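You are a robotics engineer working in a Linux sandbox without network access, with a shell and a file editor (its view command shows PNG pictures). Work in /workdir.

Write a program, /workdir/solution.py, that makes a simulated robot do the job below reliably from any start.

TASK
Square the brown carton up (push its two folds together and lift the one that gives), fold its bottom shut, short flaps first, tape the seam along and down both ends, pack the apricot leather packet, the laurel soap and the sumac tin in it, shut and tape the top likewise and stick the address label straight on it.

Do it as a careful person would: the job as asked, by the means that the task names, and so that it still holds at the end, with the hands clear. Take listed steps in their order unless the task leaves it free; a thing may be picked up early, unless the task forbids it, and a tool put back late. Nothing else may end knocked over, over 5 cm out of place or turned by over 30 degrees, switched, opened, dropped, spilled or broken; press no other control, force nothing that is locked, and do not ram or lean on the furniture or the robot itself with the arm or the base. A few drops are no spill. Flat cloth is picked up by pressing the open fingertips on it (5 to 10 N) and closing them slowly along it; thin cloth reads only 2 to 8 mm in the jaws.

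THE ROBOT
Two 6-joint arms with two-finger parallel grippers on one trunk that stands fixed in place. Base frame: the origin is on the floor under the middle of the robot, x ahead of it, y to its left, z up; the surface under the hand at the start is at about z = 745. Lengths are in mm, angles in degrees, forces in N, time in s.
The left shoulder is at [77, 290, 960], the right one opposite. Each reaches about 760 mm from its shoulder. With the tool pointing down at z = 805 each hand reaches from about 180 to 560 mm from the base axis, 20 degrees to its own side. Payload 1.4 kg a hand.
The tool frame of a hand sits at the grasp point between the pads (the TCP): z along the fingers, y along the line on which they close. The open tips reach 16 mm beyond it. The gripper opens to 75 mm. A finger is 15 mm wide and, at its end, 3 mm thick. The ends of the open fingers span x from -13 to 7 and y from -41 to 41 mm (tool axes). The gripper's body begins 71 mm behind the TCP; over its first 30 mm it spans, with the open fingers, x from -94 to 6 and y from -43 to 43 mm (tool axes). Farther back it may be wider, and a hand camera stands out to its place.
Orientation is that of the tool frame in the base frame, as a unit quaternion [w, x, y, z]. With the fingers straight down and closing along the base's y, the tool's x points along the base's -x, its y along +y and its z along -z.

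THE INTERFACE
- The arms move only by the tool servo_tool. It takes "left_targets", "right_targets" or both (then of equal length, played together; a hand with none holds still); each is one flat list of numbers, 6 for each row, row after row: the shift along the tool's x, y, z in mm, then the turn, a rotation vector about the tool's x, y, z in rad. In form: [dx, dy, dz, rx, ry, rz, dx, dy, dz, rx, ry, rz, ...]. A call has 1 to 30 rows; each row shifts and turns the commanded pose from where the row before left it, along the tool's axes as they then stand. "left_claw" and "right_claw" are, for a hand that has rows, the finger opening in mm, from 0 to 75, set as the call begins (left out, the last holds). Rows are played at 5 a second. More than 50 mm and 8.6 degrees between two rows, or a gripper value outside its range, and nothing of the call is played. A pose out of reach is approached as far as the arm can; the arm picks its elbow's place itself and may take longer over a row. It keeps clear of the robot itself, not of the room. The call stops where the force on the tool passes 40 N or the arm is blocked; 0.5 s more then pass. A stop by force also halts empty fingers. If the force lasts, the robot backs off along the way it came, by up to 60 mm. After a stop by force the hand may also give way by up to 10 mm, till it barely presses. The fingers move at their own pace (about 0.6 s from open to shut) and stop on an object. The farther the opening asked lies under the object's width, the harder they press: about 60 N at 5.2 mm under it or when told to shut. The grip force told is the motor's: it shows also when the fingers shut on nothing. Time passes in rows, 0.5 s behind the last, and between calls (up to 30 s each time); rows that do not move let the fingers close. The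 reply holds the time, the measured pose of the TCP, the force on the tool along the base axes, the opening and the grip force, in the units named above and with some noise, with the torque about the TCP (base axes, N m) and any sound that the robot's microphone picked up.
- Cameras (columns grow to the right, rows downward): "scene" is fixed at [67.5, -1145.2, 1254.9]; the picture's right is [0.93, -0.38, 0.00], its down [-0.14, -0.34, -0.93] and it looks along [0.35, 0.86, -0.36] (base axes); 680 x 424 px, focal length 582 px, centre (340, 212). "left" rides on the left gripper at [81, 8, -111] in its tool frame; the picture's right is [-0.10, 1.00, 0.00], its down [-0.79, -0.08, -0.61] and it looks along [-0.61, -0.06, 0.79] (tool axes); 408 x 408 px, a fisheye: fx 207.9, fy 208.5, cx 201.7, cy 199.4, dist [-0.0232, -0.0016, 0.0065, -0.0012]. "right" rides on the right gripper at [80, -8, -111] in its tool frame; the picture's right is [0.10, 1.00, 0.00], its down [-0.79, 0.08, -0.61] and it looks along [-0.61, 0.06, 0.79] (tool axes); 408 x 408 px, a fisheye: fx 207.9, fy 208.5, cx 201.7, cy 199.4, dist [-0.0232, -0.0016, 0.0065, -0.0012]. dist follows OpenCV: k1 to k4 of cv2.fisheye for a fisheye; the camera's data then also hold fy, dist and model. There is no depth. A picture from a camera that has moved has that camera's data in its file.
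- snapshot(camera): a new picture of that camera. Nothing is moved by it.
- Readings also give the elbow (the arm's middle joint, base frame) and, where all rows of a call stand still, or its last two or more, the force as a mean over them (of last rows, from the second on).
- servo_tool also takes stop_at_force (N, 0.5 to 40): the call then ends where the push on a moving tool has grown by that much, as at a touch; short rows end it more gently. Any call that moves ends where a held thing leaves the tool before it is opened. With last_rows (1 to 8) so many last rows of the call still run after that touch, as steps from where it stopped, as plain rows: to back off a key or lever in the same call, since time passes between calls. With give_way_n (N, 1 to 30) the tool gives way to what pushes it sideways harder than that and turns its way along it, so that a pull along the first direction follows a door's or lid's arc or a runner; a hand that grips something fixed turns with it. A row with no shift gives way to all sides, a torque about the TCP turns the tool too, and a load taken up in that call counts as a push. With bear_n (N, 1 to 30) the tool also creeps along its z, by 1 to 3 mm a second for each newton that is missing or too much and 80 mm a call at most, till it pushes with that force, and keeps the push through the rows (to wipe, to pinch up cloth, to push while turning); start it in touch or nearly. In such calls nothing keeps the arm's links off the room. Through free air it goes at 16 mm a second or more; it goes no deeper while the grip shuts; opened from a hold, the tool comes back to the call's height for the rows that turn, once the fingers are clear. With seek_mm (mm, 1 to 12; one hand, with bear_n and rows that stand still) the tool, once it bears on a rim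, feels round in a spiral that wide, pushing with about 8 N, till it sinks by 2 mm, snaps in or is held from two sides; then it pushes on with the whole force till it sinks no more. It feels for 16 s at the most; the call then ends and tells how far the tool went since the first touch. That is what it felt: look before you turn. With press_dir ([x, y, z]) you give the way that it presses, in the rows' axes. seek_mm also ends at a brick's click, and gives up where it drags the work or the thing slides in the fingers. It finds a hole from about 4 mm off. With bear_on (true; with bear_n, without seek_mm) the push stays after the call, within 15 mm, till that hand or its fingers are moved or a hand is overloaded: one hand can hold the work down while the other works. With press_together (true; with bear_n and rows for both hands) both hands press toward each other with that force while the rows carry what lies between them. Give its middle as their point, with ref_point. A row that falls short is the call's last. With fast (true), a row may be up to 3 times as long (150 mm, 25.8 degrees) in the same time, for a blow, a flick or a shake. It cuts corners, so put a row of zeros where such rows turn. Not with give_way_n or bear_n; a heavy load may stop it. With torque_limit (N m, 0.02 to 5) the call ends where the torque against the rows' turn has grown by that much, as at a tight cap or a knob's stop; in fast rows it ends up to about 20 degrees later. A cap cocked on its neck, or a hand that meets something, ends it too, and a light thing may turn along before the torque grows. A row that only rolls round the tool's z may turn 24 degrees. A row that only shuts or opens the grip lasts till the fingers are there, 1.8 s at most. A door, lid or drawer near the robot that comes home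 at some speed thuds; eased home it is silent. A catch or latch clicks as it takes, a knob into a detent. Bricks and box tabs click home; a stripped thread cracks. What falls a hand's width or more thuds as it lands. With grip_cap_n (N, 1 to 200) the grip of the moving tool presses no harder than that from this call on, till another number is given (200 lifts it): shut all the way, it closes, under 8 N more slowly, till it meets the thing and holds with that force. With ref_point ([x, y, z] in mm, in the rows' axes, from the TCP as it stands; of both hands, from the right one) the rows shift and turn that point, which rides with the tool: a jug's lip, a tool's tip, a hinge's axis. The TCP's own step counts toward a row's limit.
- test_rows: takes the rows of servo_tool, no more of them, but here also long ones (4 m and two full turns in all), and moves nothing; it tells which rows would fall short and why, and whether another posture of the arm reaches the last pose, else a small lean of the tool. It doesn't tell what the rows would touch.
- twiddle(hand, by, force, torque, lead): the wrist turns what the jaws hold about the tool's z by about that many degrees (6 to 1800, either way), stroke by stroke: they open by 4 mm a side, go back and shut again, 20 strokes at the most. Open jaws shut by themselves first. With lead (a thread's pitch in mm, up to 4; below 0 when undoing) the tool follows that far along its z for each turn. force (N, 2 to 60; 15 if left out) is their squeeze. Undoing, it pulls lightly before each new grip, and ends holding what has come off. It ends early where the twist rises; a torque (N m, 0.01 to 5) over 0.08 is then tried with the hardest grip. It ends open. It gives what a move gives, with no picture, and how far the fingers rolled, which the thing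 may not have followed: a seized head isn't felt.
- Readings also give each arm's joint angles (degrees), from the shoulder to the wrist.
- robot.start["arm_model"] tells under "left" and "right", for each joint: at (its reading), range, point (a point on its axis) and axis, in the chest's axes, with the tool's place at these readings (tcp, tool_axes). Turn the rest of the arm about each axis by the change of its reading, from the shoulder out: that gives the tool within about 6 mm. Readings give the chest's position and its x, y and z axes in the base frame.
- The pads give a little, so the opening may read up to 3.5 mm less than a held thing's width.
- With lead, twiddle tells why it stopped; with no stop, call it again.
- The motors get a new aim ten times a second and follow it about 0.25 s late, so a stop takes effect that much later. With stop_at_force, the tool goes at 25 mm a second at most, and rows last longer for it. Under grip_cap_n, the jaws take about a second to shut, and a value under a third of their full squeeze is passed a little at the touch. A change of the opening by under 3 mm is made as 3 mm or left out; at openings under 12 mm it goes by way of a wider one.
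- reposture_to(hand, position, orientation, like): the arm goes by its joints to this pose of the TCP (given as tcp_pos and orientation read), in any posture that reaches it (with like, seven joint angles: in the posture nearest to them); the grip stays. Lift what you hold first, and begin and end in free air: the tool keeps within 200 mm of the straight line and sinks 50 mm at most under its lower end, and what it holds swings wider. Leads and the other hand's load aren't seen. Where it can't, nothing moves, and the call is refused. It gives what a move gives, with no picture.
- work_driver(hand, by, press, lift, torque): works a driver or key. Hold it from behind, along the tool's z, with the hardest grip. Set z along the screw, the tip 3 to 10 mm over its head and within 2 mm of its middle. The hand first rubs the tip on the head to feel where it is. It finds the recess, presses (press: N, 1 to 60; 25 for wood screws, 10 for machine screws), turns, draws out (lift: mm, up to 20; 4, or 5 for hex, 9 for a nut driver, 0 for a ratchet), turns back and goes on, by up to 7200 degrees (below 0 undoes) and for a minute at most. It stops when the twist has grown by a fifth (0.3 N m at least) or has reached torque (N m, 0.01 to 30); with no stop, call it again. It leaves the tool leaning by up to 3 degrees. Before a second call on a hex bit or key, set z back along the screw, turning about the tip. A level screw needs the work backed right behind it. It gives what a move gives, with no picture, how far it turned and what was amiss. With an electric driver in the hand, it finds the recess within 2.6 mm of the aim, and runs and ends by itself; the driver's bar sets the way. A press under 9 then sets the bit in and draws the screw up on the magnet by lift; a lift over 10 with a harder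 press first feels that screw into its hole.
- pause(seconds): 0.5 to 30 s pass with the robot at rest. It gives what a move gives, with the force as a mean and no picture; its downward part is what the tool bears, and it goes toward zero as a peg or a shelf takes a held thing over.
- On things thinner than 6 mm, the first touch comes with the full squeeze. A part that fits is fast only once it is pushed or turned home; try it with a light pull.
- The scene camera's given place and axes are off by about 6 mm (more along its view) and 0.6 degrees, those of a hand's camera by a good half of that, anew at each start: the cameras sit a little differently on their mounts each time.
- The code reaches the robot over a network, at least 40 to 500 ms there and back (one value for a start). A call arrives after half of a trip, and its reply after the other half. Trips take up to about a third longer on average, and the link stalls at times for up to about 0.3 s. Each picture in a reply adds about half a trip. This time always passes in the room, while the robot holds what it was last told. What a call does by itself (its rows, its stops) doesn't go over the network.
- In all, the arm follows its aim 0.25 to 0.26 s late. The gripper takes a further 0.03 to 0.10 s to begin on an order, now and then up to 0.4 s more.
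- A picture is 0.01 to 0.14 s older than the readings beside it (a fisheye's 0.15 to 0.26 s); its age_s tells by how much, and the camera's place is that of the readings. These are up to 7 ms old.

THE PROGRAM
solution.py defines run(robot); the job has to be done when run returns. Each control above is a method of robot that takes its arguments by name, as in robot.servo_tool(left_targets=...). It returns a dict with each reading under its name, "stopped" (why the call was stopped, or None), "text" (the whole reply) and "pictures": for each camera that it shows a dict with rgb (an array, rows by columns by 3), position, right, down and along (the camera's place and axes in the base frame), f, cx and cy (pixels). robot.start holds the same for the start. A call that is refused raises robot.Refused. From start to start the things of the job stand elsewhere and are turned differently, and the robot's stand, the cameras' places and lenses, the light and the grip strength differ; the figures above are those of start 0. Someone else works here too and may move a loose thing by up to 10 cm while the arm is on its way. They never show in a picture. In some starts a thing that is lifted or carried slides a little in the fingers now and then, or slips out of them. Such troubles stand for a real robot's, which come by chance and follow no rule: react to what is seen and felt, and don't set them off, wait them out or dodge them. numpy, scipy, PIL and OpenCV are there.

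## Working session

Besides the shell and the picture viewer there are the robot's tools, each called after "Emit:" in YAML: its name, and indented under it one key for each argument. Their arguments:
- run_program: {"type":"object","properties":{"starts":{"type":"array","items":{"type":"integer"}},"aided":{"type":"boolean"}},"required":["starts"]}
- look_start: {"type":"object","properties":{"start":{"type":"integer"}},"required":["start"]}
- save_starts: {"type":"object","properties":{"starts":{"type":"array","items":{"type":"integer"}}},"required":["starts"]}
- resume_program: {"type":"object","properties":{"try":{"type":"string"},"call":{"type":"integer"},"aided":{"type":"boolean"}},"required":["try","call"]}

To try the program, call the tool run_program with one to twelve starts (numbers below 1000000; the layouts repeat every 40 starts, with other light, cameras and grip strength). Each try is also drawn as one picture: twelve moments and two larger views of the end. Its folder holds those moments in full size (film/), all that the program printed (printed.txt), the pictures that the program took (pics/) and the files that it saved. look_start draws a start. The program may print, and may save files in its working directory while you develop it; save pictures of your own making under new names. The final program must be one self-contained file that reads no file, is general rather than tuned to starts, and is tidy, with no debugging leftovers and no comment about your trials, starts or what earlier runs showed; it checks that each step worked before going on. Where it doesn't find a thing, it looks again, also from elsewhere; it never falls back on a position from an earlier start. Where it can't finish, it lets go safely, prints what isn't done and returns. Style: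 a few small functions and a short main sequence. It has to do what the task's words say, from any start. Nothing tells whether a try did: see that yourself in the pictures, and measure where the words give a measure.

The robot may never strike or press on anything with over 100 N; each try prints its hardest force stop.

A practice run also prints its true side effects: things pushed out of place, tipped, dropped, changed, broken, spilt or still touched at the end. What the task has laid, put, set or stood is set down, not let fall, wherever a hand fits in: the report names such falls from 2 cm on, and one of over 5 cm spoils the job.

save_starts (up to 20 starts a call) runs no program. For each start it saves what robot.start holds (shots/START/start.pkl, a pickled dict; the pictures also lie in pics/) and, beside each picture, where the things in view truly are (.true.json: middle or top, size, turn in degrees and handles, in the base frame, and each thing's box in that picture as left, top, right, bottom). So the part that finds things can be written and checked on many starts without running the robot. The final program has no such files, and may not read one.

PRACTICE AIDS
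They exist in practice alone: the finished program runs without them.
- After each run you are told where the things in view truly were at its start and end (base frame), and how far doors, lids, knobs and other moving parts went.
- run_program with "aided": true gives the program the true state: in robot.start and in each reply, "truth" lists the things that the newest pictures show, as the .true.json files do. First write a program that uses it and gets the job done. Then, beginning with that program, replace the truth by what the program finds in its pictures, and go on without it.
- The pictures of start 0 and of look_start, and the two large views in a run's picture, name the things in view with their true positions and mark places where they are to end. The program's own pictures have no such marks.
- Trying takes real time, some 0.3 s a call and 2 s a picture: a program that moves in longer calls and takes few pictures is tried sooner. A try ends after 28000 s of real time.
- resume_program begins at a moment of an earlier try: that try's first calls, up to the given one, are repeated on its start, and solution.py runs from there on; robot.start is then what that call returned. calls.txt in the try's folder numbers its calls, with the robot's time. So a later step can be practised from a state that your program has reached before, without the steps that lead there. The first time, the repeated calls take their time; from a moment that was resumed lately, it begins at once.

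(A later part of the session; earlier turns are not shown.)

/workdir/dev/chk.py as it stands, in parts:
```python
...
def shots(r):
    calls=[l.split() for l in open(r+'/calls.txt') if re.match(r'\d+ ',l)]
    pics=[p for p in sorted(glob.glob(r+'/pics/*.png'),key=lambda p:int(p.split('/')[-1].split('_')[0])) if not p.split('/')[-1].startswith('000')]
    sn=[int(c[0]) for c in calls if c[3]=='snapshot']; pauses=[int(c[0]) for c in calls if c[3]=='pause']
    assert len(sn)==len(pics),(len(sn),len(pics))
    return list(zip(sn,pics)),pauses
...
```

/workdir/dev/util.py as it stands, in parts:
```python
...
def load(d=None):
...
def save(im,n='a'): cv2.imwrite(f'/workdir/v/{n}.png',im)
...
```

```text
truly, at the start (base frame, mm): apricot leather packet middle [682.0, 570.0, 760.0], turned 102.0 degrees; brown carton inside top [440.0, 234.0, 823.0], turned -115.0 degrees; laurel soap middle [504.0, -294.0, 766.0], turned 86.0 degrees; sumac tin middle [405.0, -283.0, 763.0], turned 82.0 degrees; address label middle [547.0, 541.0, 825.0], turned 102.0 degrees; brown carton right bottom flap middle [325.0, 83.0, 749.0], turned to -0.0 degrees (shut 90.0, open 0.0); brown carton right wall middle [406.0, 45.0, 749.0], turned to 2.0 degrees (shut 90.0, open 0.0); brown carton back bottom flap middle [336.0, 117.0, 756.0], turned to 0.0 degrees (shut 90.0, open 0.0); red tape gun middle [458.0, -159.0, 779.0], turned 172.0 degrees; brown carton back wall middle [421.0, 77.0, 756.0], turned to 178.0 degrees (shut 90.0, open 0.0); brown carton back top flap middle [506.0, 37.0, 756.0], turned to 0.0 degrees (shut 90.0, open 0.0); tape gun tray middle [451.0, -203.0, 751.0], turned 82.0 degrees; label feeder middle [515.0, 534.0, 787.0], turned 102.0 degrees; brown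 carton front bottom flap middle [400.0, 252.0, 747.0], turned to 0.0 degrees (shut 90.0, open 0.0); brown carton left bottom flap middle [419.0, 283.0, 753.0], turned to 0.0 degrees (shut 90.0, open 0.0); brown carton left wall middle [500.0, 244.0, 753.0], turned to 2.0 degrees (shut 90.0, open 0.0)
truly, at the end (base frame, mm): brown carton middle [451.0, -7.0, 802.0], turned -164.0 degrees; address label middle [408.0, 103.0, 860.0], turned -75.0 degrees; red tape gun middle [465.0, -166.0, 779.0], turned 177.0 degrees; label feeder middle [523.0, 535.0, 787.0], turned 103.0 degrees; brown carton back top flap middle [413.0, 102.0, 858.0], turned to 90.4 degrees (shut 90.0, open 0.0); brown carton back wall middle [403.0, 139.0, 802.0], turned to 92.6 degrees (shut 90.0, open 0.0); tape gun tray middle [455.0, -204.0, 751.0], turned 83.0 degrees; brown carton left top flap middle [499.0, 85.0, 848.0], turned to 99.0 degrees (shut 90.0, open 0.0); brown carton right top flap middle [355.0, 48.0, 851.0], turned to 95.4 degrees (shut 90.0, open 0.0); brown carton left wall middle [534.0, 97.0, 802.0], turned to 87.4 degrees (shut 90.0, open 0.0); brown carton back bottom flap middle [413.0, 102.0, 747.0], turned to 90.0 degrees (shut 90.0, open 0.0); brown carton front top flap middle [440.0, 30.0, 858.0], turned to 90.5 degrees (shut 90.0, open 0.0); label tray middle [597.0, 553.0, 751.0], turned 103.0 degrees; grooved pillar middle [454.0, -263.0, 634.0], turned -90.0 degrees; brown carton right wall middle [319.0, 36.0, 802.0], turned to 87.4 degrees (shut 90.0, open 0.0); grooved pillar middle [518.0, -263.0, 634.0], turned -90.0 degrees
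truly, parts that move: brown carton right bottom flap turns from 90 (shut) to 0 (open) degrees: -0 at the start, -0 to 165 on the way, 89.7 at the end; brown carton right wall turns from 90 (shut) to 0 (open) degrees: 2 at the start, 2 to 135 on the way, 87.4 at the end; brown carton back bottom flap turns from 90 (shut) to 0 (open) degrees: 0 at the start, -58.9 to 90.6 on the way, 90 at the end; brown carton back wall turns from 90 (shut) to 0 (open) degrees: 178 at the start, 45 to 178 on the way, 92.6 at the end; brown carton back top flap turns from 90 (shut) to 0 (open) degrees: 0 at the start, -7.7 to 90.5 on the way, 90.4 at the end; brown carton front bottom flap turns from 90 (shut) to 0 (open) degrees: 0 at the start, 0 to 90.4 on the way, 90 at the end; brown carton left bottom flap turns from 90 (shut) to 0 (open) degrees: 0 at the start, 0 to 155.2 on the way, 89.7 at the end; brown carton left wall turns from 90 (shut) to 0 (open) degrees: 2 at the start, 2 to 135 on the way, 87.4 at the end
Done.

start 1182: the program ran to its end; ended at 1961 s after 755 calls; force stops 0; side effects: none; picture: runs/099_start1182/film.png
truly, at the start (base frame, mm): apricot leather packet middle [494.0, 357.0, 760.0], turned 135.0 degrees; brown carton inside top [423.0, -32.0, 823.0], turned -96.0 degrees; laurel soap middle [380.0, -350.0, 766.0], turned -95.0 degrees; sumac tin middle [479.0, -363.0, 763.0], turned -99.0 degrees; address label middle [395.0, 260.0, 825.0], turned 135.0 degrees; brown carton back bottom flap middle [363.0, -176.0, 756.0], turned to 0.0 degrees (shut 90.0, open 0.0); brown carton right bottom flap middle [363.0, -212.0, 749.0], turned to -0.0 degrees (shut 90.0, open 0.0); label feeder middle [372.0, 237.0, 787.0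], turned 135.0 degrees; brown carton front bottom flap middle [379.0, -27.0, 747.0], turned to 0.0 degrees (shut 90.0, open 0.0); brown carton back wall middle [456.0, -186.0, 756.0], turned to 178.0 degrees (shut 90.0, open 0.0); brown carton left bottom flap middle [387.0, 7.0, 753.0], turned to 0.0 degrees (shut 90.0, open 0.0); brown carton right wall middle [452.0, -222.0, 749.0], turned to 2.0 degrees (shut 90.0, open 0.0); brown carton left wall middle [476.0, -3.0, 753.0], turned to 2.0 degrees (shut 90.0, open 0.0); brown carton back top flap middle [549.0, -197.0, 756.0], turned to 0.0 degrees (shut 90.0, open 0.0); brown carton right top flap middle [542.0, -231.0, 749.0], turned to -0.0 degrees (shut 90.0, open 0.0); label tray middle [426.0, 290.0, 751.0], turned 135.0 degrees
truly, at the end (base frame, mm): brown carton middle [466.0, -130.0, 802.0], turned -166.0 degrees; address label middle [434.0, -19.0, 860.0], turned 107.0 degrees; label feeder middle [373.0, 236.0, 787.0], turned 134.0 degrees; red tape gun middle [422.0, -487.0, 779.0], turned -9.0 degrees; label tray middle [427.0, 290.0, 751.0], turned 134.0 degrees; tape gun tray middle [432.0, -442.0, 751.0], turned -99.0 degrees; balcony door left sash middle [589.0, 541.0, 1107.0], slid to 0.0 (shut 0.0, open 600.0); brown carton front top flap middle [457.0, -92.0, 858.0], turned to 90.4 degrees (shut 90.0, open 0.0); brown carton right top flap middle [373.0, -72.0, 847.0], turned to 100.2 degrees (shut 90.0, open 0.0); brown carton right wall middle [336.0, -82.0, 802.0], turned to 87.4 degrees (shut 90.0, open 0.0); brown carton back top flap middle [433.0, -19.0, 858.0], turned to 90.6 degrees (shut 90.0, open 0.0); brown carton left top flap middle [517.0, -40.0, 849.0], turned to 98.1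 degrees (shut 90.0, open 0.0); brown carton back wall middle [424.0, 18.0, 802.0], turned to 92.6 degrees (shut 90.0, open 0.0); brown carton left wall middle [554.0, -29.0, 802.0], turned to 87.4 degrees (shut 90.0, open 0.0)
truly, parts that move: brown carton back bottom flap turns from 90 (shut) to 0 (open) degrees: 0 at the start, -61.8 to 90.5 on the way, 90 at the end; brown carton right bottom flap turns from 90 (shut) to 0 (open) degrees: -0 at the start, -0.1 to 162.1 on the way, 89.7 at the end; brown carton front bottom flap turns from 90 (shut) to 0 (open) degrees: 0 at the start, 0 to 90.4 on the way, 90 at the end; brown carton back wall turns from 90 (shut) to 0 (open) degrees: 178 at the start, 45 to 178 on the way, 92.6 at the end; brown carton left bottom flap turns from 90 (shut) to 0 (open) degrees: 0 at the start, 0 to 155 on the way, 89.7 at the end; brown carton right wall turns from 90 (shut) to 0 (open) degrees: 2 at the start, 2 to 135 on the way, 87.4 at the end; brown carton left wall turns from 90 (shut) to 0 (open) degrees: 2 at the start, 2 to 135 on the way, 87.4 at the end; brown carton back top flap turns from 90 (shut) to 0 (open) degrees: 0 at the start, -7.7 to 90.6 on the way, 90.6 at the end
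Done.

start 1183: the program ran to its end; ended at 1912 s after 833 calls; force stops 0; side effects: none; picture: runs/099_start1183/film.png
truly, at the start (base frame, mm): apricot leather packet middle [514.0, 251.0, 760.0], turned 94.0 degrees; brown carton inside top [400.0, -35.0, 823.0], turned -118.0 degrees; laurel soap middle [350.0, -377.0, 766.0], turned -94.0 degrees; sumac tin middle [450.0, -388.0, 763.0], turned -98.0 degrees; address label middle [376.0, 242.0, 825.0], turned 94.0 degrees; brown carton back bottom flap middle [291.0, -148.0, 756.0], turned to 0.0 degrees (shut 90.0, open 0.0); brown carton right bottom flap middle [278.0, -181.0, 749.0], turned to -0.0 degrees (shut 90.0, open 0.0); brown carton back wall middle [374.0, -191.0, 756.0], turned to 178.0 degrees (shut 90.0, open 0.0); brown carton right wall middle [358.0, -223.0, 749.0], turned to 2.0 degrees (shut 90.0, open 0.0); brown carton left bottom flap middle [380.0, 14.0, 753.0], turned to 0.0 degrees (shut 90.0, open 0.0); brown carton front bottom flap middle [360.0, -15.0, 747.0], turned to 0.0 degrees (shut 90.0, open 0.0); label feeder middle [343.0, 240.0, 787.0], turned 94.0 degrees; brown carton back top flap middle [457.0, -235.0, 756.0], turned to 0.0 degrees (shut 90.0, open 0.0); brown carton right top flap middle [437.0, -264.0, 749.0], turned to -0.0 degrees (shut 90.0, open 0.0); brown carton left wall middle [460.0, -27.0, 753.0], turned to 2.0 degrees (shut 90.0, open 0.0); label tray middle [419.0, 245.0, 751.0], turned 94.0 degrees
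truly, at the end (base frame, mm): brown carton middle [475.0, -121.0, 802.0], turned -164.0 degrees; address label middle [435.0, -13.0, 860.0], turned 110.0 degrees; label feeder middle [343.0, 240.0, 787.0], turned 94.0 degrees; red tape gun middle [393.0, -509.0, 779.0], turned -6.0 degrees; tape gun tray middle [402.0, -466.0, 751.0], turned -97.0 degrees; label tray middle [419.0, 245.0, 751.0], turned 94.0 degrees; balcony door left sash middle [589.0, 541.0, 1107.0], slid to 0.0 (shut 0.0, open 600.0); brown carton front top flap middle [464.0, -85.0, 858.0], turned to 90.4 degrees (shut 90.0, open 0.0); brown carton right top flap middle [378.0, -68.0, 850.0], turned to 95.7 degrees (shut 90.0, open 0.0); brown carton right wall middle [342.0, -80.0, 802.0], turned to 87.5 degrees (shut 90.0, open 0.0); brown carton back top flap middle [436.0, -12.0, 858.0], turned to 90.5 degrees (shut 90.0, open 0.0); brown carton front bottom flap middle [464.0, -85.0, 747.0], turned to 90.0 degrees (shut 90.0, open 0.0); brown carton back wall middle [425.0, 24.0, 802.0], turned to 92.5 degrees (shut 90.0, open 0.0); brown carton left top flap middle [521.0, -29.0, 849.0], turned to 97.2 degrees (shut 90.0, open 0.0); carton leaflet middle [724.0, -189.0, 878.0], turned -87.0 degrees; brown carton left wall middle [557.0, -17.0, 802.0], turned to 87.5 degrees (shut 90.0, open 0.0)
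truly, parts that move: brown carton back bottom flap turns from 90 (shut) to 0 (open) degrees: 0 at the start, -60.8 to 90.5 on the way, 90 at the end; brown carton right bottom flap turns from 90 (shut) to 0 (open) degrees: -0 at the start, -0 to 159.9 on the way, 89.7 at the end; brown carton back wall turns from 90 (shut) to 0 (open) degrees: 178 at the start, 45 to 178 on the way, 92.5 at the end; brown carton right wall turns from 90 (shut) to 0 (open) degrees: 2 at the start, 2 to 135 on the way, 87.5 at the end; brown carton left bottom flap turns from 90 (shut) to 0 (open) degrees: 0 at the start, 0 to 153.6 on the way, 89.7 at the end; brown carton front bottom flap turns from 90 (shut) to 0 (open) degrees: 0 at the start, 0 to 90.5 on the way, 90 at the end; brown carton back top flap turns from 90 (shut) to 0 (open) degrees: 0 at the start, -8.5 to 90.5 on the way, 90.5 at the end; brown carton right top flap turns from 90 (shut) to 0 (open) degrees: -0 at the start, -0 to 157.4 on the way, 95.7 at the end
Done.
```

```bash
cd /workdir; cat dev/chk.py; ls runs/099_start1172/ runs/099_start1172/film; ls runs/099_start1172/pics | grep png | tail -30 | tr '\n' ' '; wc -l runs/099_*/printed.txt; python3 dev/chk.py 099
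```

```text
"""Sheets from an unaided run's own pictures: chk.py RUN what"""
import glob,sys,re,json,numpy as np
from PIL import Image, ImageDraw
def shots(r):
    calls=[l.split() for l in open(r+'/calls.txt') if re.match(r'\d+ ',l)]
    pics=[p for p in sorted(glob.glob(r+'/pics/*.png'),key=lambda p:int(p.split('/')[-1].split('_')[0])) if not p.split('/')[-1].startswith('000')]
    sn=[int(c[0]) for c in calls if c[3]=='snapshot']; pauses=[int(c[0]) for c in calls if c[3]=='pause']
    assert len(sn)==len(pics),(len(sn),len(pics))
    return list(zip(sn,pics)),pauses
def packed(r):
    S,P=shots(r); k=int(np.argmax(np.diff(P)))+1
    return [p for n,p in S if n<P[k]][-4:]
if __name__=='__main__':
    runs=sorted(glob.glob(f'/workdir/runs/{sys.argv[1]}_*')); W=270
    out=Image.new('RGB',(6*W,(len(runs)+2)//3*W))
    for i,r in enumerate(runs):
        ps=packed(r)
        for j,p in enumerate((ps[0],ps[3])):
            im=Image.open(p).convert('RGB').crop((67,0,337,270)); ImageDraw.Draw(im).text((4,4),r.split('start')[1],fill='yellow'); out.paste(im,((i%3*2+j)*W,i//3*W))
    out.save('/workdir/v/a.png')
runs/099_start1172/:
calls.txt
film
film.png
pics
printed.txt
solution.py

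runs/099_start1172/film:
00_0s.png
01_48s.png
02_108s.png
03_190s.png
04_302s.png
05_425s.png
06_740s.png
07_965s.png
08_1195s.png
09_1477s.png
10_1729s.png
11_2104s.png
664_left.png 666_right.png 668_right.png 673_right.png 675_right.png 681_right.png 684_right.png 694_right.png 715_right.png 740_right.png 747_left.png 749_left.png 752_right.png 754_right.png 759_left.png 762_left.png 766_left.png 768_left.png 785_right.png 788_right.png 814_left.png 816_left.png 819_right.png 821_right.png 825_right.png 827_right.png 829_right.png 831_right.png 846_right.png 848_right.png  1 runs/099_start1172/printed.txt
 1 runs/099_start1173/printed.txt
 1 runs/099_start1174/printed.txt
 1 runs/099_start1175/printed.txt
 1 runs/099_start1176/printed.txt
 1 runs/099_start1177/printed.txt
 1 runs/099_start1178/printed.txt
 1 runs/099_start1179/printed.txt
 1 runs/099_start1180/printed.txt
 1 runs/099_start1181/printed.txt
 1 runs/099_start1182/printed.txt
 1 runs/099_start1183/printed.txt
12 total
```

View /workdir/runs/099_start1181/film.png

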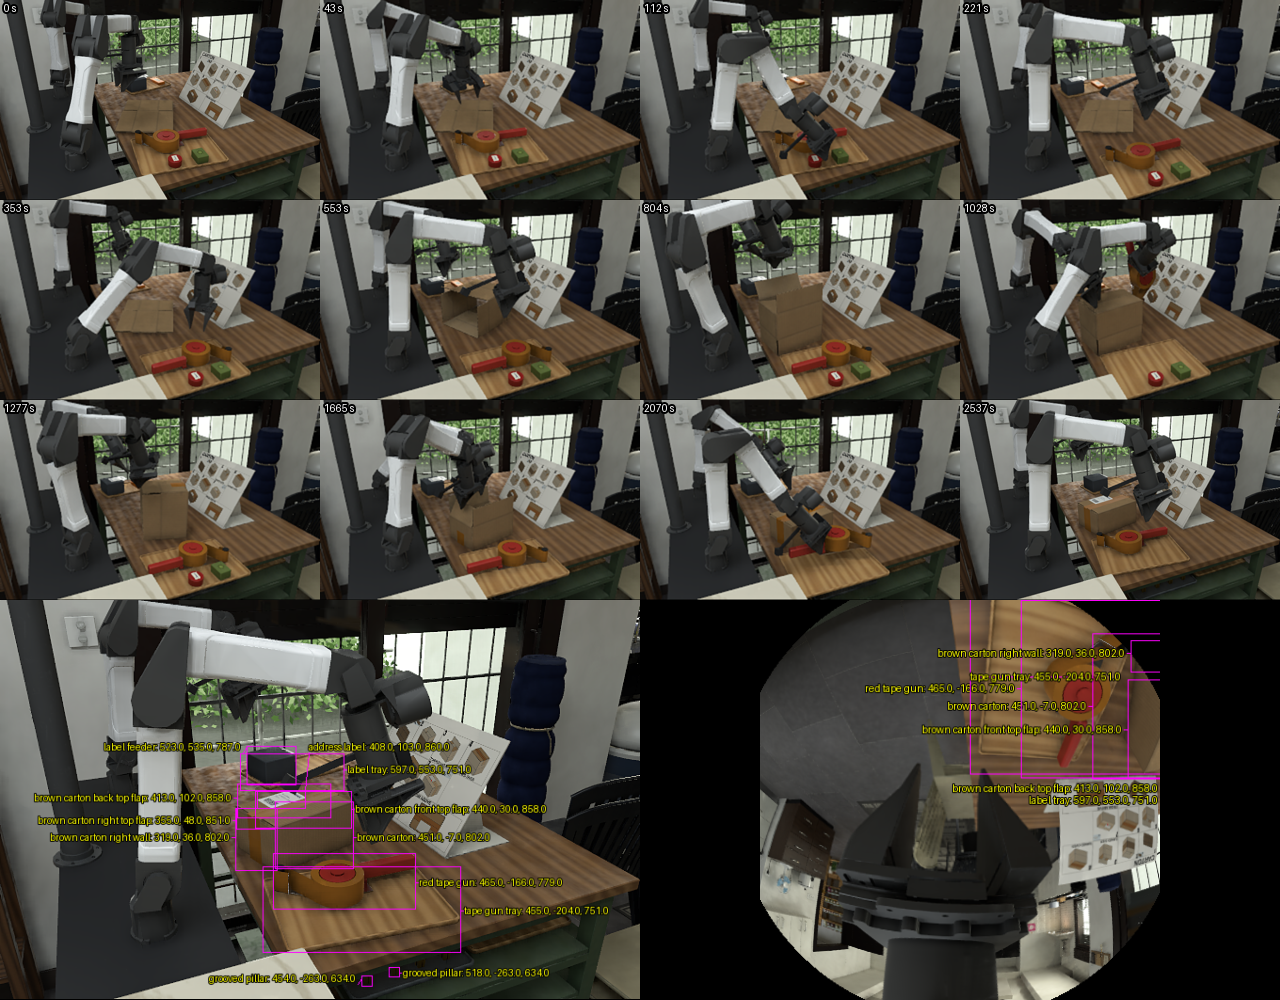

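View /workdir/v/a.png

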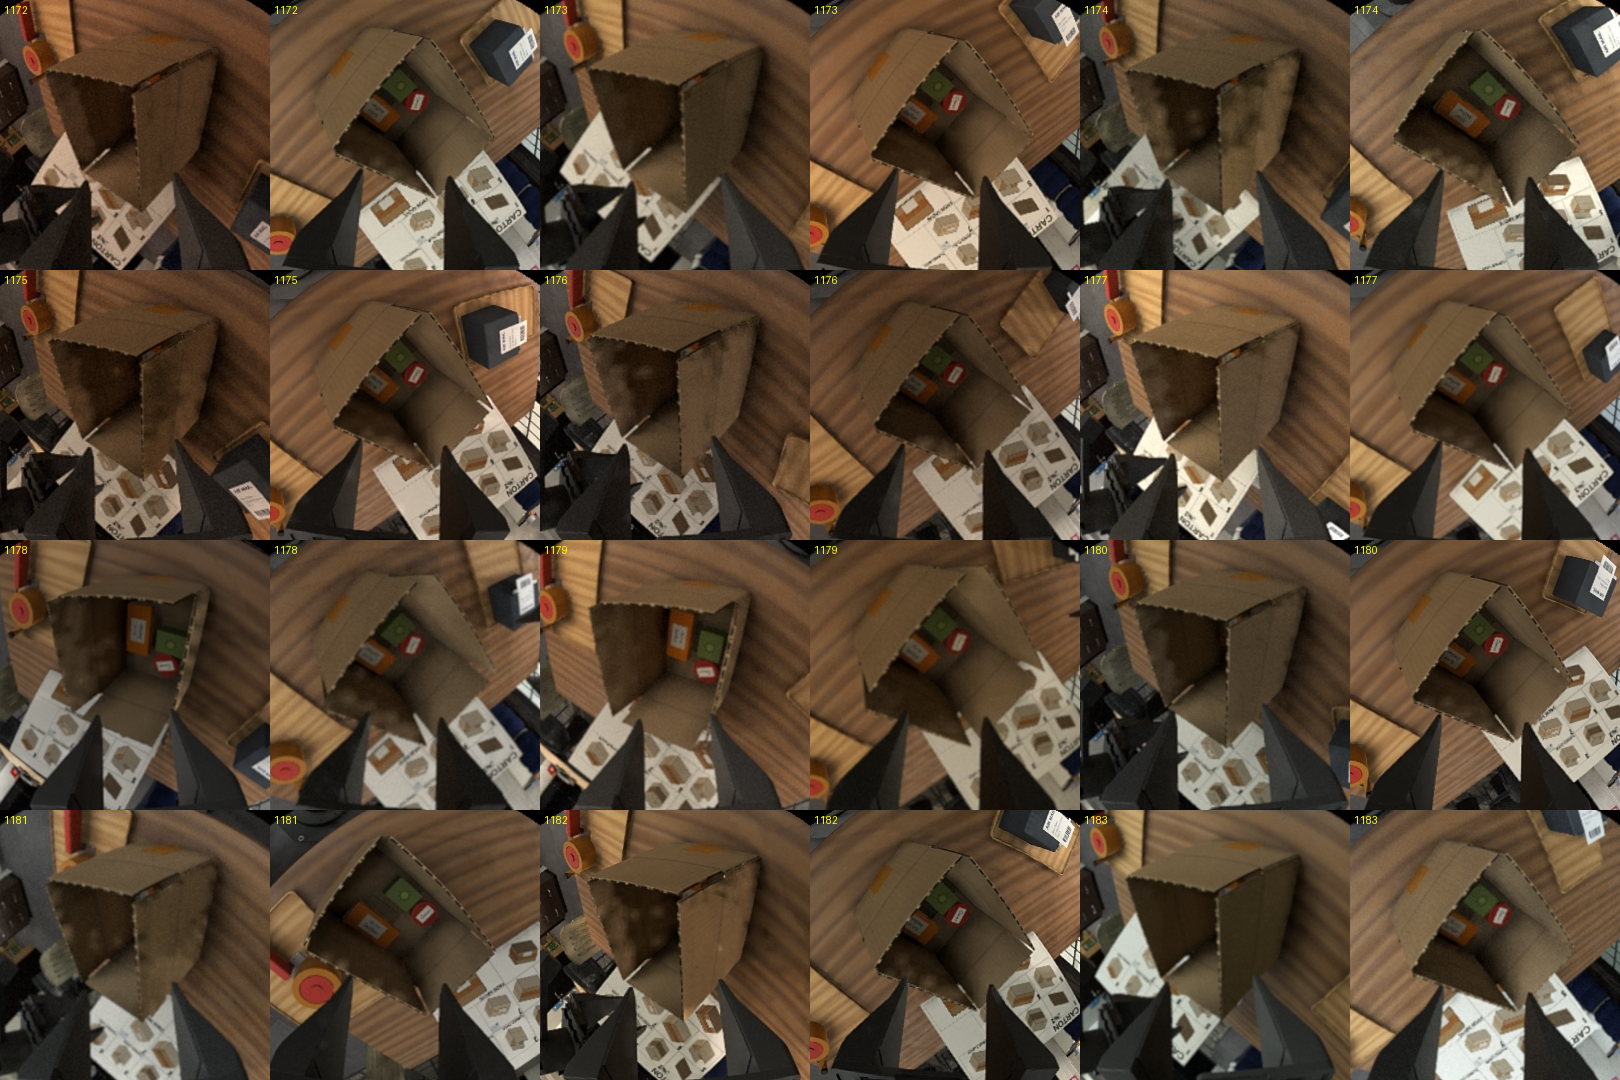

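```bash
cd /workdir; cat > dev/chk2.py <<'E'
"""End walls and the finished top from an unaided run: chk2.py RUN"""
import glob,sys,json,numpy as np
from PIL import Image, ImageDraw
from chk import shots
runs=sorted(glob.glob(f'/workdir/runs/{sys.argv[1]}_*')); W=270
out=Image.new('RGB',(6*W,(len(runs)+1)//2*230))
for i,r in enumerate(runs):
    S,P=shots(r); L=[p for n,p in S if 'left' in p]
    J=[json.load(open(p[:-4]+'.json')) for p in L]
    far=[k for k,j in enumerate(J) if j['position'][0]>500 and abs(j['position'][2]-950)<30 and j['along'][1]<-0.2]
    k=far[-1]
    sc=sorted(glob.glob(r+'/film/*.png'))[-1]
    ims=[Image.open(p).convert('RGB').crop((67,0,337,230)) for p in (L[k],L[k+1],L[-1])]
    for j,im in enumerate(ims):
        ImageDraw.Draw(im).text((4,4),r.split('start')[1]+' '+('far','near','last')[j],fill='yellow'); out.paste(im,((i%2*3+j)*W,i//2*230))
out.save('/workdir/v/a.png')
E
cd dev; python3 chk2.py 099
```

```text
(no output)
```

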